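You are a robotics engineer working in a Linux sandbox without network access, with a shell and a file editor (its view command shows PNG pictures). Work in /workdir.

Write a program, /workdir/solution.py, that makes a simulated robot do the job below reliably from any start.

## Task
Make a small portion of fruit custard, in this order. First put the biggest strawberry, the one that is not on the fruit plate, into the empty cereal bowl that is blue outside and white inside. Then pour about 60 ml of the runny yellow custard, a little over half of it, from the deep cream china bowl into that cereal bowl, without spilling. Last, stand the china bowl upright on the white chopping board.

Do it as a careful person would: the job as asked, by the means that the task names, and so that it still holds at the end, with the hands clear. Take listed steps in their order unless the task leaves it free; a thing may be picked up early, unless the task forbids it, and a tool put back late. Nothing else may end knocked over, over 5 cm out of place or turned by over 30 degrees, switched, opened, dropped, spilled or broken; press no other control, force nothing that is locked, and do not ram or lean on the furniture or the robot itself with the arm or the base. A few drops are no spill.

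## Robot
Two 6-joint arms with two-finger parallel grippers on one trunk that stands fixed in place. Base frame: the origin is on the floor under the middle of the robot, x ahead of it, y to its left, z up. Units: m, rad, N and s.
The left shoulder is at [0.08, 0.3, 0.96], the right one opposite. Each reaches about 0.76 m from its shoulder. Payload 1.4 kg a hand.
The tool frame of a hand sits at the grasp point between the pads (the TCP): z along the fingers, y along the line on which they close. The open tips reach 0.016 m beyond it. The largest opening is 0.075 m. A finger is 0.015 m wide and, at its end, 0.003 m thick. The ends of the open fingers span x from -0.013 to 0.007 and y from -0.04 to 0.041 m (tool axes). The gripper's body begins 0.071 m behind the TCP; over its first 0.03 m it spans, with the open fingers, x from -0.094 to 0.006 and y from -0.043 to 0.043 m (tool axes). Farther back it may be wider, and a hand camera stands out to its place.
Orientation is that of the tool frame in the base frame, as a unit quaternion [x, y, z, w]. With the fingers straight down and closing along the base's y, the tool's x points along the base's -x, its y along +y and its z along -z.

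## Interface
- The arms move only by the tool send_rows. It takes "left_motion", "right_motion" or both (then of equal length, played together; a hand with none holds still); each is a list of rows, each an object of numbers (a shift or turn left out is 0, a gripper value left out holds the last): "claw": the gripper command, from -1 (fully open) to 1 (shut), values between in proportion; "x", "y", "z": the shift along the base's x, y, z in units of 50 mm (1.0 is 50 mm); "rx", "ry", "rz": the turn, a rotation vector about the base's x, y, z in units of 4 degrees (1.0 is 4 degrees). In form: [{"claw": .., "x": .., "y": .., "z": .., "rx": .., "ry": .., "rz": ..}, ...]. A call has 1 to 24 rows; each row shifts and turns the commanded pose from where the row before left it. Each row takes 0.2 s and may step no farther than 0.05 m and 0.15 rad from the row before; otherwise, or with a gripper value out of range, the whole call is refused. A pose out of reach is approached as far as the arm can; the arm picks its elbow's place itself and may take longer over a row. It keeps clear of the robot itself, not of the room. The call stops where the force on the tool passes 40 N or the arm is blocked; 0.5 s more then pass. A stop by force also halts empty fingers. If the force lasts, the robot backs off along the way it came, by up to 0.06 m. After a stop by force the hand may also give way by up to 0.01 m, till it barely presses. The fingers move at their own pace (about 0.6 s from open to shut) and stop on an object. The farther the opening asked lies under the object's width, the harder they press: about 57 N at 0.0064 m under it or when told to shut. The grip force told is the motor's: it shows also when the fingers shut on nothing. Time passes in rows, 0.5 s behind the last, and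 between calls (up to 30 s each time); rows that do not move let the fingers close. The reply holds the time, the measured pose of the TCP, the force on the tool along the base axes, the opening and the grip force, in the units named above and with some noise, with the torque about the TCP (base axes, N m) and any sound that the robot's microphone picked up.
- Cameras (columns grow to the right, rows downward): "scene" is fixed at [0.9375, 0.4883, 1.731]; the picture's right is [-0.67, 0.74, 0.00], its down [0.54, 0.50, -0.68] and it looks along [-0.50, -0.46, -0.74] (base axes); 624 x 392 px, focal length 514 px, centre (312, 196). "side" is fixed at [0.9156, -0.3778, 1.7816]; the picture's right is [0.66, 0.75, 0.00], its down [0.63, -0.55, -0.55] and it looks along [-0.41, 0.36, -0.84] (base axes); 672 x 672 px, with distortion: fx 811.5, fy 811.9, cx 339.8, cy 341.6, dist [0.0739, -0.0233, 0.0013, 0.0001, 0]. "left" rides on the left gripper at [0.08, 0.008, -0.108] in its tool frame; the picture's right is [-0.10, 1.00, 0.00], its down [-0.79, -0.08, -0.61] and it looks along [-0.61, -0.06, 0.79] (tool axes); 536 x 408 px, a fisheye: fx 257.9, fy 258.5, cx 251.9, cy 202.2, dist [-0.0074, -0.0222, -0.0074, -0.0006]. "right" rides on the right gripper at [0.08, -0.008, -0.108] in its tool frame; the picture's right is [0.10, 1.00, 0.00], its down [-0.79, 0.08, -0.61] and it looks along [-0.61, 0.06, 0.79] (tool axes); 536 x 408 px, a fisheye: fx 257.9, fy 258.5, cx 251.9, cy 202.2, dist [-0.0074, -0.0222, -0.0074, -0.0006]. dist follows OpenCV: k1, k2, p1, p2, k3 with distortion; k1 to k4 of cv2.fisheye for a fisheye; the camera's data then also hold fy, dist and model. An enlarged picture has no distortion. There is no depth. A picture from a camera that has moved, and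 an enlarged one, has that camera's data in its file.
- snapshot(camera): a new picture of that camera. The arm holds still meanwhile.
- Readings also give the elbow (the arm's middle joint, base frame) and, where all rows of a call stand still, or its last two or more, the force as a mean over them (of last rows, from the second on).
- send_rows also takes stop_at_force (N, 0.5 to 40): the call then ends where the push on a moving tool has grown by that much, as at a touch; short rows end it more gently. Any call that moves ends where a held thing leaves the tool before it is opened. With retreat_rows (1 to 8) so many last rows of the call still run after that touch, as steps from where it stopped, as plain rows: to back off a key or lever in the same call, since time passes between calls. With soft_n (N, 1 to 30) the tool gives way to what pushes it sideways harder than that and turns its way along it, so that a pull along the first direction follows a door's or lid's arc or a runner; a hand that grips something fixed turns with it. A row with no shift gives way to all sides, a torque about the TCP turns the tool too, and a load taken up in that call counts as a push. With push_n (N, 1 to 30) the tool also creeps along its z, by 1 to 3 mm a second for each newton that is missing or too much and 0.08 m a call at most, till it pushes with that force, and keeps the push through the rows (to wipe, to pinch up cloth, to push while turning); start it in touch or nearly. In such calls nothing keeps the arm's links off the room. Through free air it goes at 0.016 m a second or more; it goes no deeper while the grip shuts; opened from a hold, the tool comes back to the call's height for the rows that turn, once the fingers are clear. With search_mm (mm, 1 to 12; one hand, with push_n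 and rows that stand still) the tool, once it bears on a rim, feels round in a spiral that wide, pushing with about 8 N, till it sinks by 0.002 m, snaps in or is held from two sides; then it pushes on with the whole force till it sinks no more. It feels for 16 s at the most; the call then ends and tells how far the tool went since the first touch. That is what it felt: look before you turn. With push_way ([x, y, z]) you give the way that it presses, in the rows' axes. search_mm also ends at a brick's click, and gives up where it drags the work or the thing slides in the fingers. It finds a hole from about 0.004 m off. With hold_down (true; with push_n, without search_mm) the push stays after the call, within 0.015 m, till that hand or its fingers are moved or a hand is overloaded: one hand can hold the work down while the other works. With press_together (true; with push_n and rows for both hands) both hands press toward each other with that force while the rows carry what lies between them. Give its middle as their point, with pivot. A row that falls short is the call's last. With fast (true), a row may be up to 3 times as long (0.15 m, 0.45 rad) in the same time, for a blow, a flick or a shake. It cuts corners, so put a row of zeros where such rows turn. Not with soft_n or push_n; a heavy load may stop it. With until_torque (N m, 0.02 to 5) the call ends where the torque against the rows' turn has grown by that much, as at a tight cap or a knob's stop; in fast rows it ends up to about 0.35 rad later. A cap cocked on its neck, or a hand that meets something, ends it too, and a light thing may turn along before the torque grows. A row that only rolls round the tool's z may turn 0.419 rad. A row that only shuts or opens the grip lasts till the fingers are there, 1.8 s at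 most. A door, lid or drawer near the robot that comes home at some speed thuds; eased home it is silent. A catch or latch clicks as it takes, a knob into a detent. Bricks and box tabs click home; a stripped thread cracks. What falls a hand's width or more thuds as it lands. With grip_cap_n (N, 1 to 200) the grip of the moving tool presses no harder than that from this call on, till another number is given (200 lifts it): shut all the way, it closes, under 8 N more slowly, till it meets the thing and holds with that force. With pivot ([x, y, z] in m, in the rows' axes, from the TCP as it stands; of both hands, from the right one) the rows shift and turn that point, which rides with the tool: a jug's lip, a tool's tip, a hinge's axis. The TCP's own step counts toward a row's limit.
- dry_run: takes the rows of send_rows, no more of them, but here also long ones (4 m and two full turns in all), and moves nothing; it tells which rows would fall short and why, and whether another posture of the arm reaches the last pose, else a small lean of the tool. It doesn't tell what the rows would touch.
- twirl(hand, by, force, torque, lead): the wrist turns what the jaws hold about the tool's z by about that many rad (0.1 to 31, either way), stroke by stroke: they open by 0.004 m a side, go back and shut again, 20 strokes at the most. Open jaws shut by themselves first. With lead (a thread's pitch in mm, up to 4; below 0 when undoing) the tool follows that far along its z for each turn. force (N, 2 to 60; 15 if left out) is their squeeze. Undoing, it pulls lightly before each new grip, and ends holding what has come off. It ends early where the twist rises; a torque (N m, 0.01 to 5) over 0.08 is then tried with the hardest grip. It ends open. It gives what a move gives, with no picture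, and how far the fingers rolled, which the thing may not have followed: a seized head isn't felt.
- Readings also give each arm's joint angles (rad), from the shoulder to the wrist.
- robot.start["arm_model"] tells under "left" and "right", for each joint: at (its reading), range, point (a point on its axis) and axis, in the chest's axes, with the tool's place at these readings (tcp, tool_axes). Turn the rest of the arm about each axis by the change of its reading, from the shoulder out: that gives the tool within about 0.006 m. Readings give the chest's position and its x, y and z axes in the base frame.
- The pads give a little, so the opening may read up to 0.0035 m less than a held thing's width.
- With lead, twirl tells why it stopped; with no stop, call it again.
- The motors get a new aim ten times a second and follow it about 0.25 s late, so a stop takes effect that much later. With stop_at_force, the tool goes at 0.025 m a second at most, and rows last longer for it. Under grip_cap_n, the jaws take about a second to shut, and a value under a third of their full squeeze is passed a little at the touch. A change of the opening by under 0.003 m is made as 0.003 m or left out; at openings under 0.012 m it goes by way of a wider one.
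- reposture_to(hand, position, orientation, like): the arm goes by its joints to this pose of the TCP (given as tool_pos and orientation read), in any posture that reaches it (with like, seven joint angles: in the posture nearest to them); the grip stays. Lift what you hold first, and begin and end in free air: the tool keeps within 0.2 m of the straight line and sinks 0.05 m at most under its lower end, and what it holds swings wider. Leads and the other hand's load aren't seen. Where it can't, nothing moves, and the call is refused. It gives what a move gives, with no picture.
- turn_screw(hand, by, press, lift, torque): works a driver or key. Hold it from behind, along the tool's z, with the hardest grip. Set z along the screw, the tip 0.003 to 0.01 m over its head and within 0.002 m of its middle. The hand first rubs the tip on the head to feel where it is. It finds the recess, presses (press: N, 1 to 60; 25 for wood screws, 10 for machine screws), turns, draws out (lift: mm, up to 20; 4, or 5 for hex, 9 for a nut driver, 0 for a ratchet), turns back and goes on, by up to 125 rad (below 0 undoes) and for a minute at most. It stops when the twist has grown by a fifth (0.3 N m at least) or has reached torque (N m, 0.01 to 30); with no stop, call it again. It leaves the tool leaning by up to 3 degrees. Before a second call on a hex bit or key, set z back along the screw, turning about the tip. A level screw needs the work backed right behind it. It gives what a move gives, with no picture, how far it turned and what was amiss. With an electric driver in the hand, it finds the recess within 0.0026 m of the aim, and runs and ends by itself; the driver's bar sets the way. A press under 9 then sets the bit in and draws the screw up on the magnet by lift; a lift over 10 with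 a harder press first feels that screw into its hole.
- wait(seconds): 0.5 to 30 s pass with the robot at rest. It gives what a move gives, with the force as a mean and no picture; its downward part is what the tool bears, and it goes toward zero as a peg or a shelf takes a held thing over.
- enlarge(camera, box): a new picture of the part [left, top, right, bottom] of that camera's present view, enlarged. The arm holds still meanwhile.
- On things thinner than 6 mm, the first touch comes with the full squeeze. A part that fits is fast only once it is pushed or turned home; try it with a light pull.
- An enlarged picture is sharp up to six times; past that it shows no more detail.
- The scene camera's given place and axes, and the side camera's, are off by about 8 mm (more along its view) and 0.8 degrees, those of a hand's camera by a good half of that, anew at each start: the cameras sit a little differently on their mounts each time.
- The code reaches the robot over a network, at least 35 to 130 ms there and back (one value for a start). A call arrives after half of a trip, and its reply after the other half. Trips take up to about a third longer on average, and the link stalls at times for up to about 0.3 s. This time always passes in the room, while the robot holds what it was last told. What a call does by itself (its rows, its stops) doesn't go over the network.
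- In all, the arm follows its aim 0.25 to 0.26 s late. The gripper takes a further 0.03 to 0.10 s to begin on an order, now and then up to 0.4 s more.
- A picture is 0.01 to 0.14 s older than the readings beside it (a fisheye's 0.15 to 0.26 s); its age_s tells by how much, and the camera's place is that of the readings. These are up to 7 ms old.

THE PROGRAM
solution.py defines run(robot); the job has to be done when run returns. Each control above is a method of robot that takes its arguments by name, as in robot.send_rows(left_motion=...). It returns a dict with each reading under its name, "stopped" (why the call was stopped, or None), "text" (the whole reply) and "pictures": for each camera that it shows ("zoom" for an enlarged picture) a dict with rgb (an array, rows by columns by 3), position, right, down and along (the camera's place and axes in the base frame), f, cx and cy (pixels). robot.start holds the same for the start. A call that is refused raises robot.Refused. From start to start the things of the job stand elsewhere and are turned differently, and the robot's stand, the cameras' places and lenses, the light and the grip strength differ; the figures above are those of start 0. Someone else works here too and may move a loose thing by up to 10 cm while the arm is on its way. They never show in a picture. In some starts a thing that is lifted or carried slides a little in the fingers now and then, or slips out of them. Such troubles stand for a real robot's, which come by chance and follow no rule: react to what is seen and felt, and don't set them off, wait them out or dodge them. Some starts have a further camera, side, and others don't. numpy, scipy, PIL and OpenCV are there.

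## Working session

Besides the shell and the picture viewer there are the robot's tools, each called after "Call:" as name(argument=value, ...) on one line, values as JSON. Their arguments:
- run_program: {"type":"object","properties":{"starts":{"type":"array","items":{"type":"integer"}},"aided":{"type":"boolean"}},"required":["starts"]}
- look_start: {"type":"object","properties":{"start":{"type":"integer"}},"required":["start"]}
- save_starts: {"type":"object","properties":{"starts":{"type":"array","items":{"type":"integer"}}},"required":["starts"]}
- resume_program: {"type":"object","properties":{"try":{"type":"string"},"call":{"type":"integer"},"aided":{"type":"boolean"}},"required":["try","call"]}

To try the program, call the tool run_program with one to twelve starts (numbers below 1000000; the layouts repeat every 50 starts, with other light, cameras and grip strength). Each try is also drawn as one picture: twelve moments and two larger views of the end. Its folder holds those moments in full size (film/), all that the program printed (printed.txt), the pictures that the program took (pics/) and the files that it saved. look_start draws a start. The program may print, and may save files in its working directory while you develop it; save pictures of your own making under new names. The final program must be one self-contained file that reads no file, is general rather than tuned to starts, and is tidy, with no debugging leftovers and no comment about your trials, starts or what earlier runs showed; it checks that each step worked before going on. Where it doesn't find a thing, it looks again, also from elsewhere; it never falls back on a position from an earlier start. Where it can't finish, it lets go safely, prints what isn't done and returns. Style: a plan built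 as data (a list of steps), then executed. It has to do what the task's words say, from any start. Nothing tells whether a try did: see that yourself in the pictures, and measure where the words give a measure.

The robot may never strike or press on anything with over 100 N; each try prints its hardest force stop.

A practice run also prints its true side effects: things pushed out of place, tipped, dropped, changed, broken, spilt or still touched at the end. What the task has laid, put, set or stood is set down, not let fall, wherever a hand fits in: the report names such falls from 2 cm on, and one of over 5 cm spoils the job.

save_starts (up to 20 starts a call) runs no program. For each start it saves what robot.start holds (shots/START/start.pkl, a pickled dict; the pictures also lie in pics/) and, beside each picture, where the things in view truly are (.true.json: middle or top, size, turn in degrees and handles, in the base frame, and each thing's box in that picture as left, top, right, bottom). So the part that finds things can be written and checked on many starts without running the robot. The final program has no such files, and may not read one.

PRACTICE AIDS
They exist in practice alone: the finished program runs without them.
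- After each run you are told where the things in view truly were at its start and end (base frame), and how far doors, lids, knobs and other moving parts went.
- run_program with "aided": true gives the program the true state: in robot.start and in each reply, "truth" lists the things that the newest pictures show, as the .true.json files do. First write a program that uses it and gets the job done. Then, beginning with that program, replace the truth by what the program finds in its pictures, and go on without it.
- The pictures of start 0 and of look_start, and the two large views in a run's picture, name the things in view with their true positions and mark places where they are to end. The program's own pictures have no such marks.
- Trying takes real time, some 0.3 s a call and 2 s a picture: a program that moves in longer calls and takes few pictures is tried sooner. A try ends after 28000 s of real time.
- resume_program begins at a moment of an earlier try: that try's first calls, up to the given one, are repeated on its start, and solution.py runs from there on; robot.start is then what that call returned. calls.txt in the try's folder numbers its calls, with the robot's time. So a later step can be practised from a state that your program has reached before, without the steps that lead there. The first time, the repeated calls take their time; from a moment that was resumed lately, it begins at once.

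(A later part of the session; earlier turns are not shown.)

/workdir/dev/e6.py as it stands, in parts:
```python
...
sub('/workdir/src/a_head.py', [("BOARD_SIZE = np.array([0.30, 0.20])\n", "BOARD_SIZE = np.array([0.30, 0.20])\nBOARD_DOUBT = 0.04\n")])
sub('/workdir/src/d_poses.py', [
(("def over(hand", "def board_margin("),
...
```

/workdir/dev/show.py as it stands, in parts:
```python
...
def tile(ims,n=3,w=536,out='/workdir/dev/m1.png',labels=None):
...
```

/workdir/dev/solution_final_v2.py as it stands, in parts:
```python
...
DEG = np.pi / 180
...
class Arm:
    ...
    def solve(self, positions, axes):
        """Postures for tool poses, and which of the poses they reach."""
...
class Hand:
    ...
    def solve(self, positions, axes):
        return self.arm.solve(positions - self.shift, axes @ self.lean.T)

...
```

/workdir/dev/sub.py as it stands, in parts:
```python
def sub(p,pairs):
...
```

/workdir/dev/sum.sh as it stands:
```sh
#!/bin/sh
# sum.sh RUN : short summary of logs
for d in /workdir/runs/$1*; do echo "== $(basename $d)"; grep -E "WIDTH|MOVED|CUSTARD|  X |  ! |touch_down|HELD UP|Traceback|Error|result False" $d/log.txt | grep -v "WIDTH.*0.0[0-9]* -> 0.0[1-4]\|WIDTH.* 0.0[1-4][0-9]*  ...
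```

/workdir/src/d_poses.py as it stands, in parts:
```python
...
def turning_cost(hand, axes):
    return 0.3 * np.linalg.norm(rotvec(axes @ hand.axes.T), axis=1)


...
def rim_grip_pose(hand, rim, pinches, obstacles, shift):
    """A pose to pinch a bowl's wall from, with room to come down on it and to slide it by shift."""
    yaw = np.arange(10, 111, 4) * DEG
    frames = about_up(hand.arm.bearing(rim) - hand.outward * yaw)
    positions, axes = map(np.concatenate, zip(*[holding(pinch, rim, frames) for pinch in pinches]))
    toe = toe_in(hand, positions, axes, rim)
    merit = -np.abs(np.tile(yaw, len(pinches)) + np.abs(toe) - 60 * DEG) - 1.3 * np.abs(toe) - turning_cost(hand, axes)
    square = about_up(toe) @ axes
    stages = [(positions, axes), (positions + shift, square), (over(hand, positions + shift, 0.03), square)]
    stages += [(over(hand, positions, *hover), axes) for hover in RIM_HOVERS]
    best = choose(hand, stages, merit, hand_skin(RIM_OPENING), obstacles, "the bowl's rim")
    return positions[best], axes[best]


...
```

```bash
cd /workdir && python3 - <<'EOF'
import sys
sys.path.insert(0,'dev')
from sub import sub
sub('src/d_poses.py',[
('''    merit = -np.abs(np.tile(yaw, len(pinches)) + np.abs(toe) - 60 * DEG) - 1.3 * np.abs(toe) - turning_cost(hand, axes)
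''','''    stretch = np.maximum(0.65 - hand.solve(positions, axes)[0][:, 2], 0)
    merit = (-np.abs(np.tile(yaw, len(pinches)) + np.abs(toe) - 60 * DEG) - 1.3 * np.abs(toe) - 3 * stretch
             - turning_cost(hand, axes))
'''),
])
EOF
cd dev && python3 t103.py | head -22; cd .. && sh dev/build.sh dev
```

```text
draw 0.660 right pitch 54 toe -0 depth 10 room 39 elbow [0.91 1.14] rel [-37. -59. -10.] 0.2s
draw 0.670 right pitch 57 toe 0 depth 10 room 29 elbow [0.92 1.23] rel [-33. -62. -10.] 0.2s
draw 0.680 right pitch 61 toe -0 depth 10 room 20 elbow [0.96 1.29] rel [-33. -62. -10.] 0.2s
draw 0.690 right pitch 64 toe -0 depth 4 room 21 elbow [0.95 1.28] rel [-33. -62.  -4.] 0.2s
draw 0.700 right pitch 64 toe -0 depth 4 room 21 elbow [0.87 1.23] rel [-37. -59.  -4.] 0.2s
draw 0.710 right pitch 64 toe -0 depth 4 room 21 elbow [0.74 1.14] rel [-37. -59.  -4.] 0.2s
draw 0.720 right pitch 64 toe -10 depth 4 room 21 elbow [0.72 1.08] rel [-45. -54.  -4.] 0.2s
draw 0.730 right pitch 64 toe -20 depth 4 room 21 elbow [0.71 0.99] rel [-55. -43.  -4.] 0.2s
   back right pitch 64 toe -0 depth 4 room 21 elbow [1.08 0.81] rel [-37. -59.  -4.] 0.2s
draw 0.740 right pitch 64 toe -28 depth 4 room 21 elbow [0.63 0.83] rel [-61. -35.  -4.] 0.2s
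   back right pitch 64 toe -0 depth 4 room 21 elbow [1.08 0.65] rel [-37. -59.  -4.] 0.2s
draw 0.750 right pitch 68 toe -28 depth 4 room 11 elbow [0.65 1.  ] rel [-58. -39.  -4.] 0.1s
   back right pitch 66 toe 0 depth 4 room 16 elbow [1.13 0.56] rel [-37. -59.  -4.] 0.2s
draw 0.760 right pitch 69 toe -28 depth 4 room 7 elbow [0.55 1.04] rel [-58. -39.  -4.] 0.1s
   back right pitch 68 toe 0 depth 4 room 11 elbow [1.17 0.43] rel [-37. -59.  -4.] 0.2s
draw 0.770 no
   back no
draw 0.780 no
   back no
start 43 right pitch 66 toe -28 depth 4 room 16 elbow [0.66 0.96] rel [-58. -39.  -4.] 0.2s
start 43 left pitch 66 toe 28 depth 4 room 16 elbow [0.64 0.7 ] rel [-55.  43.  -4.] 0.1s
start 11 right pitch 64 toe -10 depth 4 room 21 elbow [0.76 1.09] rel [-45. -54.  -4.] 0.2s
1748 solution.py
```

Call:
run_program(starts=[43,15093,28743,370043], aided=true)

```text
start 43: the program ran to its end; ended at 284 s after 235 calls; force stops 0; side effects: none; picture: runs/084_start43/film.png
truly, at the start (base frame, m): big strawberry middle [0.521, -0.129, 0.918], turned -122.0 degrees; cereal bowl middle [0.761, 0.0, 0.934], turned 106.0 degrees; deep china bowl middle [0.623, -0.262, 0.926], turned 21.0 degrees; chopping board top [0.6, 0.281, 0.912], turned 93.0 degrees; chopping board middle [0.6, 0.281, 0.906], turned 93.0 degrees; top counter drawer middle [0.732, -0.25, 0.771], slid to 0.0 (shut 0.0, open 0.475); spoon middle [0.782, -0.315, 0.909], turned 85.0 degrees; baking cupboard door middle [0.534, 0.363, 0.506], turned to 0.0 degrees (shut 0.0, open 108.0); kitchen scale tare button middle [0.808, 0.289, 0.919], slid to -0.0 (shut 0.0, open 0.002); second counter drawer middle [0.732, -0.25, 0.629], slid to 0.0 (shut 0.0, open 0.475)
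truly, at the end (base frame, m): big strawberry middle [0.759, -0.021, 0.926], turned -152.0 degrees; cereal bowl middle [0.74, -0.011, 0.934], turned 111.0 degrees; deep china bowl middle [0.571, 0.184, 0.938], turned 57.0 degrees; chopping board top [0.6, 0.281, 0.912], turned 93.0 degrees; chopping board middle [0.6, 0.281, 0.906], turned 93.0 degrees; spoon middle [0.782, -0.315, 0.909], turned 85.0 degrees; top counter drawer middle [0.732, -0.25, 0.771], slid to 0.0 (shut 0.0, open 0.475)
truly, parts that move: top counter drawer slides from 0 (shut) to 475 (open) mm: 0 at the start, 0 to 0 on the way, 0 at the end; baking cupboard door turns from 0 (shut) to 108 (open) degrees: 0 at the start, 0 to 0 on the way, 0 at the end; kitchen scale tare button slides from 0 (shut) to 2 (open) mm: -0 at the start, -0 to -0 on the way, -0 at the end; second counter drawer slides from 0 (shut) to 475 (open) mm: 0 at the start, 0 to 0 on the way, 0 at the end
Trouble while trying to stand the china bowl on the chopping board: the right hand does not get to its place.
Done, with about 64 ml of custard poured.

start 15093: the program ran to its end; ended at 363 s after 290 calls; force stops 0; side effects: none; picture: runs/084_start15093/film.png
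truly, at the start (base frame, m): big strawberry middle [0.521, -0.129, 0.918], turned -122.0 degrees; cereal bowl middle [0.761, 0.0, 0.934], turned 106.0 degrees; deep china bowl middle [0.623, -0.262, 0.926], turned 21.0 degrees; chopping board top [0.6, 0.281, 0.912], turned 93.0 degrees; chopping board middle [0.6, 0.281, 0.906], turned 93.0 degrees; top counter drawer middle [0.732, -0.25, 0.771], slid to 0.0 (shut 0.0, open 0.475); spoon middle [0.782, -0.315, 0.909], turned 85.0 degrees; baking cupboard door middle [0.534, 0.363, 0.506], turned to 0.0 degrees (shut 0.0, open 108.0); kitchen scale tare button middle [0.808, 0.289, 0.919], slid to -0.0 (shut 0.0, open 0.002); second counter drawer middle [0.732, -0.25, 0.629], slid to 0.0 (shut 0.0, open 0.475)
truly, at the end (base frame, m): big strawberry middle [0.729, -0.023, 0.925], turned 3.0 degrees; cereal bowl middle [0.735, -0.007, 0.934], turned 113.0 degrees; deep china bowl middle [0.602, 0.21, 0.938], turned 62.0 degrees; chopping board top [0.6, 0.281, 0.912], turned 93.0 degrees; chopping board middle [0.6, 0.281, 0.906], turned 93.0 degrees; spoon middle [0.782, -0.315, 0.909], turned 85.0 degrees
truly, parts that move: top counter drawer slides from 0 (shut) to 475 (open) mm: 0 at the start, 0 to 0 on the way, 0 at the end; baking cupboard door turns from 0 (shut) to 108 (open) degrees: 0 at the start, 0 to 0 on the way, 0 at the end; kitchen scale tare button slides from 0 (shut) to 2 (open) mm: -0 at the start, -0 to -0 on the way, -0 at the end; second counter drawer slides from 0 (shut) to 475 (open) mm: 0 at the start, 0 to 0 on the way, 0 at the end
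Done, with about 56 ml of custard poured.

start 28743: the program ran to its end; ended at 394 s after 326 calls; force stops 1, the hardest at 40 N; side effects: none; picture: runs/084_start28743/film.png
truly, at the start (base frame, m): big strawberry middle [0.521, -0.129, 0.918], turned -122.0 degrees; cereal bowl middle [0.761, 0.0, 0.934], turned 106.0 degrees; deep china bowl middle [0.623, -0.262, 0.926], turned 21.0 degrees; chopping board top [0.6, 0.281, 0.912], turned 93.0 degrees; chopping board middle [0.6, 0.281, 0.906], turned 93.0 degrees; top counter drawer middle [0.732, -0.25, 0.771], slid to 0.0 (shut 0.0, open 0.475); spoon middle [0.782, -0.315, 0.909], turned 85.0 degrees; baking cupboard door middle [0.534, 0.363, 0.506], turned to 0.0 degrees (shut 0.0, open 108.0); kitchen scale tare button middle [0.808, 0.289, 0.919], slid to -0.0 (shut 0.0, open 0.002); second counter drawer middle [0.732, -0.25, 0.629], slid to 0.0 (shut 0.0, open 0.475)
truly, at the end (base frame, m): big strawberry middle [0.75, 0.005, 0.926], turned -125.0 degrees; cereal bowl middle [0.731, -0.004, 0.934], turned 117.0 degrees; deep china bowl middle [0.556, 0.178, 0.938], turned 66.0 degrees; chopping board top [0.6, 0.281, 0.912], turned 93.0 degrees; chopping board middle [0.6, 0.281, 0.906], turned 93.0 degrees; spoon middle [0.782, -0.315, 0.909], turned 85.0 degrees
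truly, parts that move: top counter drawer slides from 0 (shut) to 475 (open) mm: 0 at the start, 0 to 0 on the way, 0 at the end; baking cupboard door turns from 0 (shut) to 108 (open) degrees: 0 at the start, 0 to 0 on the way, 0 at the end; kitchen scale tare button slides from 0 (shut) to 2 (open) mm: -0 at the start, -0 to -0 on the way, -0 at the end; second counter drawer slides from 0 (shut) to 475 (open) mm: 0 at the start, 0 to 0 on the way, 0 at the end
Trouble while trying to put the strawberry into the cereal bowl: the right arm was stopped: stopped in row 1 (right hand): the force on the tool passed its limit at 40 N (the readings are from after the stop); the commanded pose is now the measured one.
Done, with about 57 ml of custard poured.

start 370043: the program ran to its end; ended at 288 s after 231 calls; force stops 0; side effects: none; picture: runs/084_start370043/film.png
truly, at the start (base frame, m): big strawberry middle [0.521, -0.129, 0.918], turned -122.0 degrees; cereal bowl middle [0.761, 0.0, 0.934], turned 106.0 degrees; deep china bowl middle [0.623, -0.262, 0.926], turned 21.0 degrees; chopping board top [0.6, 0.281, 0.912], turned 93.0 degrees; chopping board middle [0.6, 0.281, 0.906], turned 93.0 degrees; top counter drawer middle [0.732, -0.25, 0.771], slid to 0.0 (shut 0.0, open 0.475); spoon middle [0.782, -0.315, 0.909], turned 85.0 degrees; kitchen scale tare button middle [0.808, 0.289, 0.919], slid to -0.0 (shut 0.0, open 0.002); baking cupboard door middle [0.534, 0.363, 0.506], turned to 0.0 degrees (shut 0.0, open 108.0); second counter drawer middle [0.732, -0.25, 0.629], slid to 0.0 (shut 0.0, open 0.475)
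truly, at the end (base frame, m): big strawberry middle [0.757, -0.016, 0.926], turned -131.0 degrees; cereal bowl middle [0.743, -0.006, 0.934], turned 113.0 degrees; deep china bowl middle [0.559, 0.175, 0.938], turned 68.0 degrees; chopping board top [0.6, 0.281, 0.912], turned 93.0 degrees; chopping board middle [0.6, 0.281, 0.906], turned 93.0 degrees; spoon middle [0.782, -0.315, 0.909], turned 85.0 degrees
truly, parts that move: top counter drawer slides from 0 (shut) to 475 (open) mm: 0 at the start, 0 to 0 on the way, 0 at the end; kitchen scale tare button slides from 0 (shut) to 2 (open) mm: -0 at the start, -0 to -0 on the way, -0 at the end; baking cupboard door turns from 0 (shut) to 108 (open) degrees: 0 at the start, 0 to 0 on the way, 0 at the end; second counter drawer slides from 0 (shut) to 475 (open) mm: 0 at the start, 0 to 0 on the way, 0 at the end
Done, with about 63 ml of custard poured.
```

```bash
cd /workdir && sh dev/sum.sh 084 170; for s in 43 28743; do echo "=========== $s"; grep -v "find_\|fit_\|custard_in" runs/084_start$s/log.txt | sed 's/(calls \([0-9-]*\))/\1/;s/  */ /g' | cut -c1-210 | head -48; done
```

```text
== 084_start15093
 30.8 MOVED cereal bowl [-22.0 -11.0 7.0] call 25 send_rows hand [0.7385, 0.0606, 0.9532]
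 35.2 MOVED cereal bowl [-28.0 -6.0 0.0] call 26 send_rows hand [0.6722, 0.04, 0.9554]
 37.2 MOVED cereal bowl [10.0 1.0 -7.0] call 28 send_rows hand [0.6724, 0.0313, 0.958]
 103.1 MOVED big straw [4.0 5.0 -13.0] call 75 send_rows hand [0.7267, -0.0022, 0.9703]
 103.1 MOVED cereal bowl [-4.0 1.0 0.0] call 75 send_rows hand [0.7267, -0.0022, 0.9703]
 149.5 MOVED big straw [-53.0 -38.0 -4.0] call 105 send_rows hand [0.6659, -0.0944, 0.9829]
 149.5 MOVED cereal bowl [-25.0 -11.0 1.0] call 105 send_rows hand [0.6659, -0.0944, 0.9829]
 150.7 MOVED big straw [-9.0 -3.0 0.0] call 106 send_rows hand [0.6585, -0.0971, 0.983]
 150.7 MOVED cereal bowl [-8.0 -3.0 0.0] call 106 send_rows hand [0.6585, -0.0971, 0.983]
 201.3 WIDTH call 146 send_rows 0.0072 -> 0.0065 [0.7004, -0.1435, 1.0536]
 213.6 gauge CUSTARD 107.2 POURED 0.0
 247.0 gauge CUSTARD 50.8 POURED 56.3
 257.1 WIDTH call 197 send_rows 0.0063 -> 0.0055 [0.5255, 0.0992, 1.046]
 266.5 touch_down z-h 20 15 5 3 2 2 TRUE china [557.0 173.0 939.0] tilt 4
 281.5 WIDTH call 216 send_rows 0.0355 -> 0.0 [0.364, 0.3005, 1.0343]
 320.4 touch_down z-h 19 15 10 4 -1 -1 -1 -1 TRUE china [599.0 211.0 940.0] tilt 6
 351.4 MOVED big straw [56.0 19.0 1.0] call 279 send_rows hand [0.7156, -0.074, 0.9828]
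 351.4 MOVED cereal bowl [57.0 19.0 0.0] call 279 send_rows hand [0.7156, -0.074, 0.9828]
== 084_start28743
 27.9 MOVED cereal bowl [-18.0 -9.0 8.0] call 23 send_rows hand [0.7376, 0.0633, 0.9545]
 32.3 MOVED cereal bowl [-25.0 -2.0 0.0] call 24 send_rows hand [0.6726, 0.0442, 0.956]
 33.5 MOVED cereal bowl [-4.0 -6.0 -1.0] call 25 send_rows hand [0.6692, 0.0372, 0.9569]
 34.5 MOVED cereal bowl [10.0 3.0 -7.0] call 26 send_rows hand [0.6679, 0.0315, 0.9574]
 95.9 MOVED cereal bowl [-5.0 0.0 5.0] call 75 send_rows hand [0.7219, 0.0013, 0.9807]
 96.7 ! call 76 stopped in row 1 (right hand): the force on the tool passed its limit at 40 N (the readings are from after the stop); the commanded pose is now the measur
 98.7 X come_down Trouble('the right arm was stopped: stopped in row 1 (right hand): the force on the tool passed its limit at 40 N (the readings are from after the stop)
 100.9 ! call 78 None ['stops so far: 1, the hardest at 40 N']
 101.7 ! call 79 None ['stops so far: 1, the hardest at 40 N']
 102.7 ! call 80 None ['stops so far: 1, the hardest at 40 N']
 103.7 ! call 81 None ['stops so far: 1, the hardest at 40 N']
 104.7 ! call 82 None ['stops so far: 1, the hardest at 40 N']
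 107.6 ! call 86 None ['stops so far: 1, the hardest at 40 N']
 110.6 ! call 87 None ['stops so far: 1, the hardest at 40 N']
 111.6 ! call 88 None ['stops so far: 1, the hardest at 40 N']
 112.5 MOVED big straw [10.0 3.0 -30.0] call 89 send_rows hand [0.7154, -0.0016, 0.979]
 112.5 ! call 89 None ['stops so far: 1, the hardest at 40 N']
 113.3 ! call 90 None ['stops so far: 1, the hardest at 40 N']
 115.3 ! call 91 None ['stops so far: 1, the hardest at 40 N']
 116.3 ! call 92 None ['stops so far: 1, the hardest at 40 N']
 119.4 ! call 93 None ['stops so far: 1, the hardest at 40 N']
 120.5 ! call 96 None ['stops so far: 1, the hardest at 40 N']
 123.3 ! call 97 None ['stops so far: 1, the hardest at 40 N']
 127.5 ! call 98 None ['stops so far: 1, the hardest at 40 N']
 131.9 ! call 101 None ['stops so far: 1, the hardest at 40 N']
 133.5 ! call 102 None ['stops so far: 1, the hardest at 40 N']
 137.0 ! call 103 None ['stops so far: 1, the hardest at 40 N']
 138.3 ! call 104 None ['stops so far: 1, the hardest at 40 N']
 140.2 ! call 106 None ['stops so far: 1, the hardest at 40 N']
 141.8 ! call 107 None ['stops so far: 1, the hardest at 40 N']
 143.1 ! call 108 None ['stops so far: 1, the hardest at 40 N']
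 147.1 ! call 112 None ['stops so far: 1, the hardest at 40 N']
 148.6 ! call 113 None ['stops so far: 1, the hardest at 40 N']
 151.8 ! call 117 None ['stops so far: 1, the hardest at 40 N']
 154.7 ! call 118 None ['stops so far: 1, the hardest at 40 N']
 156.1 MOVED cereal bowl [2.0 3.0 2.0] call 119 send_rows hand [0.698, -0.0775, 0.9817]
 156.1 ! call 119 None ['stops so far: 1, the hardest at 40 N']
 158.7 MOVED big straw [-26.0 -11.0 1.0] call 120 send_rows hand [0.6707, -0.0898, 0.9821]
 158.7 MOVED cereal bowl [-27.0 -12.0 0.0] call 120 send_rows hand [0.6707, -0.0898, 0.9821]
 158.7 ! call 120 None ['stops so far: 1, the hardest at 40 N']
 159.8 MOVED big straw [-4.0 -3.0 -1.0] call 121 send_rows hand [0.6658, -0.0918, 0.9814]
 159.8 MOVED cereal bowl [-4.0 -2.0 0.0] call 121 send_rows hand [0.6658, -0.0918, 0.9814]
 159.8 ! call 121 None ['stops so far: 1, the hardest at 40 N']
 160.9 ! call 122 None ['stops so far: 1, the hardest at 40 N']
 163.3 ! call 123 None ['stops so far: 1, the hardest at 40 N']
 164.5 ! call 124 None ['stops so far: 1, the hardest at 40 N']
 167.2 ! call 125 None ['stops so far: 1, the hardest at 40 N']
 168.3 ! call 128 None ['stops so far: 1, the hardest at 40 N']
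 171.1 ! call 131 None ['stops so far: 1, the hardest at 40 N']
 173.5 ! call 132 None ['stops so far: 1, the hardest at 40 N']
 174.3 ! call 133 None ['stops so far: 1, the hardest at 40 N']
 177.6 ! call 137 None ['stops so far: 1, the hardest at 40 N']
 178.4 ! call 138 None ['stops so far: 1, the hardest at 40 N']
 180.8 ! call 142 None ['stops so far: 1, the hardest at 40 N']
 183.2 ! call 143 None ['stops so far: 1, the hardest at 40 N']
 184.6 MOVED china [-3.0 3.0 1.0] call 144 send_rows hand [0.5968, -0.3001, 0.9514]
 184.6 ! call 144 None ['stops so far: 1, the hardest at 40 N']
 185.9 ! call 145 None ['stops so far: 1, the hardest at 40 N']
 187.3 ! call 146 None ['stops so far: 1, the hardest at 40 N']
 188.7 ! call 147 None ['stops so far: 1, the hardest at 40 N']
 190.1 ! call 148 None ['stops so far: 1, the hardest at 40 N']
 191.4 ! call 149 None ['stops so far: 1, the hardest at 40 N']
 193.6 ! call 150 None ['stops so far: 1, the hardest at 40 N']
 194.8 ! call 151 None ['stops so far: 1, the hardest at 40 N']
 199.3 ! call 152 None ['stops so far: 1, the hardest at 40 N']
 204.1 ! call 155 None ['stops so far: 1, the hardest at 40 N']
 205.0 ! call 156 None ['stops so far: 1, the hardest at 40 N']
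 205.8 ! call 157 None ['stops so far: 1, the hardest at 40 N']
 206.5 ! call 158 None ['stops so far: 1, the hardest at 40 N']
 208.4 ! call 162 None ['stops so far: 1, the hardest at 40 N']
 209.4 ! call 163 None ['stops so far: 1, the hardest at 40 N']
 210.1 ! call 164 None ['stops so far: 1, the hardest at 40 N']
 214.8 gauge CUSTARD 109.2 POURED 0.0
 216.4 ! call 172 None ['stops so far: 1, the hardest at 40 N']
 217.7 ! call 173 None ['stops so far: 1, the hardest at 40 N']
 219.1 ! call 174 None ['stops so far: 1, the hardest at 40 N']
 220.7 ! call 175 None ['stops so far: 1, the hardest at 40 N']
 222.2 ! call 176 None ['stops so far: 1, the hardest at 40 N']
 223.8 ! call 177 None ['stops so far: 1, the hardest at 40 N']
 225.4 ! call 178 None ['stops so far: 1, the hardest at 40 N']
 227.0 ! call 179 None ['stops so far: 1, the hardest at 40 N']
 228.7 ! call 180 None ['stops so far: 1, the hardest at 40 N']
 234.1 ! call 184 None ['stops so far: 1, the hardest at 40 N']
 237.8 ! call 186 None ['stops so far: 1, the hardest at 40 N']
 239.3 ! call 187 None ['stops so far: 1, the hardest at 40 N']
 240.7 ! call 190 None ['stops so far: 1, the hardest at 40 N']
 241.5 ! call 191 None ['stops so far: 1, the hardest at 40 N']
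 242.2 ! call 192 None ['stops so far: 1, the hardest at 40 N']
 247.0 gauge CUSTARD 57.7 POURED 51.5
 248.5 ! call 200 None ['stops so far: 1, the hardest at 40 N']
 249.9 ! call 201 None ['stops so far: 1, the hardest at 40 N']
 251.3 WIDTH call 202 send_rows 0.0072 -> 0.0069 [0.6929, -0.1211, 1.0406]
 251.3 ! call 202 None ['stops so far: 1, the hardest at 40 N']
 252.9 ! call 203 None ['stops so far: 1, the hardest at 40 N']
 256.3 ! call 205 None ['stops so far: 1, the hardest at 40 N']
 257.6 ! call 208 None ['stops so far: 1, the hardest at 40 N']
 262.2 gauge CUSTARD 56.9 POURED 52.3
 263.8 ! call 216 None ['stops so far: 1, the hardest at 40 N']
 265.1 ! call 217 None ['stops so far: 1, the hardest at 40 N']
 266.5 ! call 218 None ['stops so far: 1, the hardest at 40 N']
 268.3 ! call 219 None ['stops so far: 1, the hardest at 40 N']
 269.9 ! call 220 None ['stops so far: 1, the hardest at 40 N']
 271.4 ! call 221 None ['stops so far: 1, the hardest at 40 N']
 273.0 ! call 222 None ['stops so far: 1, the hardest at 40 N']
 274.6 ! call 223 None ['stops so far: 1, the hardest at 40 N']
 276.2 ! call 224 None ['stops so far: 1, the hardest at 40 N']
 281.6 ! call 228 None ['stops so far: 1, the hardest at 40 N']
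 285.3 ! call 230 None ['stops so far: 1, the hardest at 40 N']
 286.9 ! call 231 None ['stops so far: 1, the hardest at 40 N']
 288.2 ! call 234 None ['stops so far: 1, the hardest at 40 N']
 288.9 ! call 235 None ['stops so far: 1, the hardest at 40 N']
 289.7 ! call 236 None ['stops so far: 1, the hardest at 40 N']
 294.4 gauge CUSTARD 53.9 POURED 55.2
 295.9 ! call 244 None ['stops so far: 1, the hardest at 40 N']
 297.3 ! call 245 None ['stops so far: 1, the hardest at 40 N']
 298.7 ! call 246 None ['stops so far: 1, the hardest at 40 N']
 300.2 ! call 247 None ['stops so far: 1, the hardest at 40 N']
 301.9 ! call 248 None ['stops so far: 1, the hardest at 40 N']
 303.5 ! call 249 None ['stops so far: 1, the hardest at 40 N']
 305.1 ! call 250 None ['stops so far: 1, the hardest at 40 N']
 306.6 ! call 251 None ['stops so far: 1, the hardest at 40 N']
 308.2 ! call 252 None ['stops so far: 1, the hardest at 40 N']
 313.6 ! call 256 None ['stops so far: 1, the hardest at 40 N']
 317.1 ! call 258 None ['stops so far: 1, the hardest at 40 N']
 318.5 ! call 259 None ['stops so far: 1, the hardest at 40 N']
 319.9 ! call 260 None ['stops so far: 1, the hardest at 40 N']
 321.2 ! call 263 None ['stops so far: 1, the hardest at 40 N']
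 322.0 ! call 264 None ['stops so far: 1, the hardest at 40 N']
 326.7 gauge CUSTARD 52.6 POURED 56.6
 330.9 ! call 274 None ['stops so far: 1, the hardest at 40 N']
 336.7 ! call 277 None ['stops so far: 1, the hardest at 40 N']
 337.5 ! call 278 None ['stops so far: 1, the hardest at 40 N']
 340.1 ! call 281 None ['stops so far: 1, the hardest at 40 N']
 342.2 ! call 282 None ['stops so far: 1, the hardest at 40 N']
 343.2 ! call 283 None ['stops so far: 1, the hardest at 40 N']
 344.2 ! call 284 None ['stops so far: 1, the hardest at 40 N']
 345.1 ! call 285 None ['stops so far: 1, the hardest at 40 N']
 346.1 ! call 286 None ['stops so far: 1, the hardest at 40 N']
 347.1 ! call 287 None ['stops so far: 1, the hardest at 40 N']
 347.9 ! call 288 None ['stops so far: 1, the hardest at 40 N']
 347.9 touch_down z-h 16 15 5 0 1 0 -0 TRUE china [556.0 177.0 938.0] tilt 2
 348.8 ! call 289 None ['stops so far: 1, the hardest at 40 N']
 351.0 ! call 290 None ['stops so far: 1, the hardest at 40 N']
 352.2 ! call 291 None ['stops so far: 1, the hardest at 40 N']
 357.6 ! call 292 None ['stops so far: 1, the hardest at 40 N']
 361.4 ! call 297 None ['stops so far: 1, the hardest at 40 N']
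 362.2 ! call 298 None ['stops so far: 1, the hardest at 40 N']
 366.1 ! call 299 None ['stops so far: 1, the hardest at 40 N']
 366.9 ! call 300 None ['stops so far: 1, the hardest at 40 N']
 370.2 ! call 304 None ['stops so far: 1, the hardest at 40 N']
 370.9 ! call 305 None ['stops so far: 1, the hardest at 40 N']
 371.9 ! call 306 None ['stops so far: 1, the hardest at 40 N']
 374.4 ! call 310 None ['stops so far: 1, the hardest at 40 N']
 375.2 ! call 311 None ['stops so far: 1, the hardest at 40 N']
 375.9 ! call 312 None ['stops so far: 1, the hardest at 40 N']
 378.2 ! call 313 None ['stops so far: 1, the hardest at 40 N']
 379.5 MOVED cereal bowl [0.0 4.0 1.0] call 314 send_rows hand [0.6663, -0.0851, 0.9843]
 379.5 ! call 314 None ['stops so far: 1, the hardest at 40 N']
 382.7 MOVED big straw [45.0 15.0 0.0] call 315 send_rows hand [0.7116, -0.0711, 0.9846]
 382.7 MOVED cereal bowl [45.0 15.0 -1.0] call 315 send_rows hand [0.7116, -0.0711, 0.9846]
 382.7 ! call 315 None ['stops so far: 1, the hardest at 40 N']
 383.7 ! call 316 None ['stops so far: 1, the hardest at 40 N']
 385.9 ! call 317 None ['stops so far: 1, the hardest at 40 N']
 387.0 ! call 318 None ['stops so far: 1, the hardest at 40 N']
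 388.2 ! call 319 None ['stops so far: 1, the hardest at 40 N']
 391.2 ! call 320 None ['stops so far: 1, the hardest at 40 N']
 393.4 ! call 325 None ['stops so far: 1, the hardest at 40 N']
 394.2 ! call 326 None ['stops so far: 1, the hardest at 40 N']
== 084_start370043
 24.6 MOVED cereal bowl [-21.0 -9.0 7.0] call 19 send_rows hand [0.7399, 0.0634, 0.9514]
 29.0 MOVED cereal bowl [-26.0 -4.0 0.0] call 20 send_rows hand [0.6751, 0.0451, 0.9527]
 30.2 MOVED cereal bowl [-7.0 -8.0 -1.0] call 21 send_rows hand [0.6691, 0.0374, 0.9537]
 31.2 MOVED cereal bowl [7.0 1.0 -6.0] call 22 send_rows hand [0.6668, 0.0303, 0.9532]
 80.8 MOVED big straw [9.0 -15.0 -24.0] call 59 send_rows hand [0.7043, -0.0137, 0.976]
 110.9 MOVED china [-5.0 1.0 1.0] call 83 send_rows hand [0.5948, -0.3044, 0.9519]
 136.1 gauge CUSTARD 106.8 POURED 0.0
 147.0 WIDTH call 116 send_rows 0.0069 -> 0.0066 [0.6843, -0.1229, 1.0745]
 160.8 gauge CUSTARD 78.6 POURED 28.2
 192.7 gauge CUSTARD 53.5 POURED 53.3
 225.7 gauge CUSTARD 44.3 POURED 62.5
 244.5 touch_down z-h 18 3 1 0 0 -0 TRUE china [559.0 175.0 938.0] tilt 1
 274.7 MOVED big straw [1.0 7.0 2.0] call 221 send_rows hand [0.691, -0.0822, 0.9823]
 274.7 MOVED cereal bowl [-3.0 4.0 2.0] call 221 send_rows hand [0.691, -0.0822, 0.9823]
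 277.2 MOVED big straw [31.0 9.0 0.0] call 222 send_rows hand [0.7229, -0.0706, 0.9832]
 277.2 MOVED cereal bowl [31.0 9.0 -1.0] call 222 send_rows hand [0.7229, -0.0706, 0.9832]
== 084_start43
 25.8 MOVED cereal bowl [-24.0 -11.0 3.0] call 20 send_rows hand [0.7391, 0.0641, 0.9588]
 30.4 MOVED cereal bowl [-24.0 -6.0 0.0] call 21 send_rows hand [0.6734, 0.0431, 0.9606]
 32.6 MOVED cereal bowl [-2.0 -5.0 0.0] call 23 send_rows hand [0.6694, 0.036, 0.9609]
 33.6 MOVED cereal bowl [2.0 -2.0 -3.0] call 24 send_rows hand [0.6634, 0.0247, 0.9526]
 81.4 MOVED big straw [10.0 -14.0 -34.0] call 61 send_rows hand [0.7032, -0.0174, 0.9813]
 123.8 WIDTH call 97 send_rows 0.007 -> 0.0066 [0.5972, -0.3065, 0.9707]
 140.5 gauge CUSTARD 104.8 POURED 0.0
 172.6 gauge CUSTARD 51.9 POURED 52.9
 205.3 gauge CUSTARD 41.0 POURED 63.8
 215.5 WIDTH call 177 send_rows 0.0062 -> 0.0056 [0.5416, 0.1105, 1.063]
 225.5 X settle Trouble('the right hand does not get to its place')
 239.4 touch_down z-h 16 3 3 3 3 TRUE china [570.0 184.0 939.0] tilt 4
 269.4 MOVED big straw [4.0 2.0 1.0] call 223 send_rows hand [0.6935, -0.0911, 0.9852]
 269.4 MOVED cereal bowl [2.0 3.0 2.0] call 223 send_rows hand [0.6935, -0.0911, 0.9852]
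 272.0 WIDTH call 224 send_rows 0.0035 -> 0.0038 [0.7255, -0.0772, 0.9862]
 272.0 MOVED big straw [32.0 12.0 0.0] call 224 send_rows hand [0.7255, -0.0772, 0.9862]
 272.0 MOVED cereal bowl [29.0 10.0 1.0] call 224 send_rows hand [0.7255, -0.0772, 0.9862]
 273.4 MOVED cereal bowl [-2.0 2.0 -3.0] call 225 send_rows hand [0.7258, -0.0766, 0.9863]
=========== 43
 0.0 cwd /workdir/runs/084_start43
 0.0 STEP find the things call 0
 0.0 STEP result True
 0.0 STEP put the strawberry into the cereal bowl call 2
 6.9 swing 4-4 right at [364.9 -299.9 1027.6] dq [ 0. 0.02 -0.02 0.04 0.01 0. ]
 9.9 swing 6-6 left at [366.7 300.4 1039.7] dq [ 0. 0.01 -0.03 0.01 0. 0. ]
 9.9 before open [366.7 300.4 1039.7] w 0.0750 TRUE big straw [521.0 -129.0 918.0] tilt 0 TRUE china [623.0 -262.0 926.0] tilt 0 TRUE cereal bowl [761.0 0.0 934.0] tilt 0
 10.9 rim_grip_pose [724.0 61.1 964.0] pitch 66 roll -20 rel [-38.2 58.7 -4.0]
 14.0 swing 8-8 left at [656.1 87.5 1046.2] dq [-0. -0.02 0.02 0. -0. -0.01]
 14.8 settle 9-9 left to [660.0 84.1 1044.0] miss [0.7 0.3 0.3] [ 0.2 -0.3 0.2] elbow 1.08
 14.8 level_by 11-10 left lean [ 1.6 -2.2 -1.5] shift [0.0 0.0 11.7]
 14.8 rim_grip_pose [734.9 64.4 964.0] pitch 69 roll -20 rel [-34.3 61.0 -4.0]
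 19.2 settle 13-14 left to [705.8 74.5 1020.0] miss [1.7 -0.2 2.6] [-0.2 -0.6 0.3] elbow 0.80
 19.2 level_by 16-15 left lean [ 1.6 -2.7 -1.1] shift [0.0 0.0 11.3]
 19.2 rim_grip_pose [737.9 64.9 964.0] pitch 69 roll -20 rel [-34.4 61.0 -4.0]
 21.8 settle 18-18 left to [708.8 75.0 1020.0] miss [-0.7 0.9 -1.3] [ 0.3 0.3 -0.2] elbow 0.76
 24.0 come_down 19-19 miss [-2.5 0.6 0.1]
 25.8 WIDTH call 20 send_rows 0.038 -> 0.0028 [0.7391, 0.0641, 0.9588]
 25.8 MOVED cereal bowl [-24.0 -11.0 3.0] call 20 send_rows hand [0.7391, 0.0641, 0.9588]
 25.8 shut 20-20 left at [739.1 64.1 970.1] width 0.0028 force 57.5 TRUE big straw [521.0 -129.0 918.0] tilt 0 TRUE china [623.0 -262.0 926.0] tilt 0
 30.4 MOVED cereal bowl [-24.0 -6.0 0.0] call 21 send_rows hand [0.6734, 0.0431, 0.9606]
 32.6 MOVED cereal bowl [-2.0 -5.0 0.0] call 23 send_rows hand [0.6694, 0.036, 0.9609]
 32.6 before open [669.4 36.0 972.2] w 0.0028 TRUE big straw [521.0 -129.0 918.0] tilt 0 TRUE china [623.0 -262.0 926.0] tilt 0 TRUE cereal bowl [709.0 -24.0 937.0] tilt 5
 33.6 WIDTH call 24 send_rows 0.0028 -> 0.0328 [0.6634, 0.0247, 0.9526]
 33.6 MOVED cereal bowl [2.0 -2.0 -3.0] call 24 send_rows hand [0.6634, 0.0247, 0.9526]
 37.6 settle 25-26 left to [649.2 44.7 1012.2] miss [-1.5 -0.7 -2.7] [-0. 0.5 -0.3] elbow 0.76
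 41.8 swing 28-28 left at [365.3 299.5 1060.4] dq [-0. 0. -0.06 0.04 -0. 0.02]
 42.9 swing 31-31 right at [369.9 -300.1 1030.8] dq [-0. 0.01 -0.01 0. -0. 0. ]
 42.9 before open [369.9 -300.1 1030.8] w 0.0750 TRUE big straw [521.0 -129.0 918.0] tilt 0 TRUE china [623.0 -262.0 926.0] tilt 0 TRUE cereal bowl [711.0 -26.0 934.0] tilt 0
 46.4 berry_grip_pose [511.6 -129.1 921.6] pitch 25 roll 0 rel [-1.6 -0.6 3.6]
 48.6 swing 35-35 right at [508.4 -129.3 1008.8] dq [ 0. -0.03 0.04 -0.02 -0. 0. ]
 49.5 settle 36-36 right to [511.6 -129.1 1006.6] miss [0.5 0.7 1.0] [ 0.3 -0.4 0.1] elbow 0.88
 49.5 level_by 38-37 right lean [0. 0. 0.] shift [0.0 0.0 -5.9]
 49.5 berry_grip_pose [525.4 -124.9 921.5] pitch 30 roll 0 rel [-1.9 -0.7 3.5]
 55.0 settle 40-41 right to [525.4 -124.9 961.5] miss [-0.1 -0.4 0.2] [-0.1 -0.1 -0.1] elbow 1.17
 55.0 level_by 43-42 right lean [0. 0. 0.] shift [0.0 0.0 -10.4]
 55.0 berry_grip_pose [519.1 -127.1 921.5] pitch 30 roll 0 rel [-1.9 -0.7 3.5]
 58.9 settle 45-45 right to [519.1 -127.1 961.5] miss [1.2 -0.2 0.2] [-0.1 -0.1 -0.1] elbow 1.20
 60.8 come_down 46-46 miss [-2.0 -0.9 -0.6]
 64.6 shut 47-47 right at [517.8 -126.9 921.3] width 0.0368 force 4.4 TRUE big straw [521.0 -132.0 918.0] tilt 0 TRUE china [623.0 -262.0 926.0] tilt 0
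 66.8 berry_release_pose [717.0 -21.0 955.4] pitch 66 roll 0 rel [4.0 1.7 -12.6]
 69.2 swing 49-49 right at [676.9 -41.7 1032.5] dq [-0. 0. -0.01 0.02 0. -0. ]
 70.0 settle 50-50 right to [677.7 -37.7 1033.0] miss [1.7 0.7 3.0] [ 0.2 -0.6 0. ] elbow 0.71
 70.0 level_by 52-51 right lean [-1.2 4.3 2.8] shift [0.0 0.0 -23.9]
 70.0 berry_release_pose [703.6 -18.0 955.7] pitch 62 roll 0 rel [-3.2 -1.4 -12.3]
 76.6 settle 54-58 right to [664.6 -35.1 1033.0] miss [-0.2 -0.4 1.0] [-0. -0.3 -0.1] elbow 0.81 trail [1.3 2.0 -19.7] [0.8 0.6 -5.5] [-0.5 0.0 6.8] [-0.3 -0.2 5.7]
 80.4 come_down 59-60 miss [0.2 0.1 2.5]
 80.4 before open [703.8 -17.9 958.2] w 0.0368 TRUE big straw [713.0 -23.0 961.0] tilt 36 TRUE china [623.0 -262.0 926.0] tilt 0 TRUE cereal bowl [711.0 -26.0 934.0] tilt 0
=========== 28743
 0.0 cwd /workdir/runs/084_start28743
 0.0 STEP find the things call 0
 0.0 STEP result True
 0.0 STEP put the strawberry into the cereal bowl call 2
 7.0 swing 4-4 right at [366.5 -298.9 1030.1] dq [ 0.01 0.02 -0.02 0.03 0. 0. ]
 10.0 swing 6-6 left at [367.7 300.7 1038.8] dq [ 0. 0.02 -0.03 0.01 -0. 0. ]
 10.0 before open [367.7 300.7 1038.8] w 0.0750 TRUE big straw [521.0 -129.0 918.0] tilt 0 TRUE china [623.0 -262.0 926.0] tilt 0 TRUE cereal bowl [761.0 0.0 934.0] tilt 0
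 10.9 rim_grip_pose [726.7 69.4 964.0] pitch 66 roll -20 rel [-34.4 61.0 -4.0]
 14.1 swing 8-8 left at [658.1 93.7 1045.3] dq [-0. -0.02 0.02 0.01 -0. -0. ]
 14.8 settle 9-9 left to [662.5 91.6 1044.0] miss [0.3 0.2 -0.1] [ 0. -0.4 0. ] elbow 1.06
 14.8 level_by 11-10 left lean [ 1.8 -2.6 -1.5] shift [0.0 0.0 12.8]
 14.8 rim_grip_pose [733.6 63.7 964.0] pitch 69 roll -20 rel [-34.2 61.1 -4.0]
 19.2 settle 13-14 left to [704.5 73.9 1020.0] miss [1.4 -0.2 2.0] [ 0.2 -0.5 -0.2] elbow 0.81
 19.2 level_by 16-15 left lean [ 1.8 -3.3 -0.9] shift [0.0 0.0 12.2]
 19.2 rim_grip_pose [736.4 64.2 964.0] pitch 69 roll -20 rel [-34.3 61.0 -4.0]
 22.5 settle 18-19 left to [707.4 74.4 1020.0] miss [0.5 0.4 -0.2] [ 0.1 0. -0.1] elbow 0.74
 26.4 come_down 20-22 miss [0.5 0.7 0.5]
 27.9 WIDTH call 23 send_rows 0.0381 -> 0.0036 [0.7376, 0.0633, 0.9545]
 27.9 MOVED cereal bowl [-18.0 -9.0 8.0] call 23 send_rows hand [0.7376, 0.0633, 0.9545]
 27.9 shut 23-23 left at [737.6 63.3 966.7] width 0.0036 force 56.6 TRUE big straw [521.0 -129.0 918.0] tilt 0 TRUE china [623.0 -262.0 926.0] tilt 0
 32.3 MOVED cereal bowl [-25.0 -2.0 0.0] call 24 send_rows hand [0.6726, 0.0442, 0.956]
 33.5 MOVED cereal bowl [-4.0 -6.0 -1.0] call 25 send_rows hand [0.6692, 0.0372, 0.9569]
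 33.5 before open [669.2 37.2 969.1] w 0.0036 TRUE big straw [521.0 -129.0 918.0] tilt 0 TRUE china [623.0 -262.0 926.0] tilt 0 TRUE cereal bowl [714.0 -17.0 941.0] tilt 14
 34.5 WIDTH call 26 send_rows 0.0036 -> 0.0336 [0.6679, 0.0315, 0.9574]
 34.5 MOVED cereal bowl [10.0 3.0 -7.0] call 26 send_rows hand [0.6679, 0.0315, 0.9574]
 38.0 settle 27-28 left to [649.0 45.9 1009.1] miss [-1.5 -1.4 -2.4] [ 0.2 0.6 -0.2] elbow 0.71
 42.2 swing 30-30 left at [365.6 299.4 1060.1] dq [ 0. 0. -0.05 0.03 -0. 0.02]
 43.6 swing 33-33 right at [368.8 -300.0 1029.8] dq [-0. 0.01 -0. 0. 0. 0. ]
 43.6 before open [368.8 -300.0 1029.8] w 0.0750 TRUE big straw [521.0 -129.0 918.0] tilt 0 TRUE china [623.0 -262.0 926.0] tilt 0 TRUE cereal bowl [723.0 -13.0 934.0] tilt 0
 47.2 berry_grip_pose [496.6 -143.1 921.8] pitch 20 roll 0 rel [-1.3 -0.5 3.8]
 49.4 swing 37-37 right at [495.0 -144.5 1010.7] dq [-0. -0.04 0.04 -0.03 -0. -0. ]
 50.2 settle 38-38 right to [496.6 -143.1 1006.8] miss [0.4 -0.1 -0.3] [0. 0.1 0. ] elbow 0.81
 50.2 level_by 40-39 right lean [0. 0. 0.] shift [0.0 0.0 -3.9]
 50.2 berry_grip_pose [524.2 -121.0 921.5] pitch 30 roll 0 rel [-1.9 -0.7 3.5]
 51.5 swing 40-40 right at [524.9 -122.9 997.2] dq [-0. 0.03 -0.02 0.02 -0. -0. ]
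 52.3 settle 41-41 right to [524.2 -121.0 1006.5] miss [-0.2 0.7 -1.9] [-0.1 0.3 0.1] elbow 0.94
 52.3 level_by 43-42 right lean [0. 0. 0.] shift [0.0 0.0 -7.5]
 52.3 berry_grip_pose [524.9 -123.1 921.5] pitch 30 roll 0 rel [-1.9 -0.7 3.5]
 56.1 swing 45-45 right at [524.9 -122.3 1006.5] dq [ 0. -0. 0.01 -0.01 -0. -0. ]
 57.6 settle 46-47 right to [524.9 -123.1 1006.5] miss [-0.1 0.2 3.7] [ 0.2 -0.5 -0.2] elbow 0.92
 57.6 level_by 49-48 right lean [0. 0. 0.] shift [0.0 0.0 -9.5]
 57.6 berry_grip_pose [524.3 -126.8 921.5] pitch 30 roll 0 rel [-1.9 -0.7 3.5]
 63.2 settle 51-52 right to [524.3 -126.8 961.5] miss [-0.2 -1.0 -3.5] [-0.1 0.2 -0.1] elbow 1.18
 63.2 level_by 54-53 right lean [0. 0. 0.] shift [0.0 0.0 -10.0]
 63.2 berry_grip_pose [518.3 -126.7 921.5] pitch 30 roll 0 rel [-1.9 -0.7 3.5]
 67.9 settle 56-57 right to [518.3 -126.7 961.5] miss [-0.5 -0.3 -0.9] [-0.1 -0.2 -0.1] elbow 1.22
 69.5 come_down 58-58 miss [-1.1 -0.9 1.6]
 73.1 shut 59-59 right at [517.3 -126.8 923.6] width 0.0381 force 0.6 TRUE big straw [522.0 -132.0 918.0] tilt 0 TRUE china [623.0 -262.0 926.0] tilt 0
```

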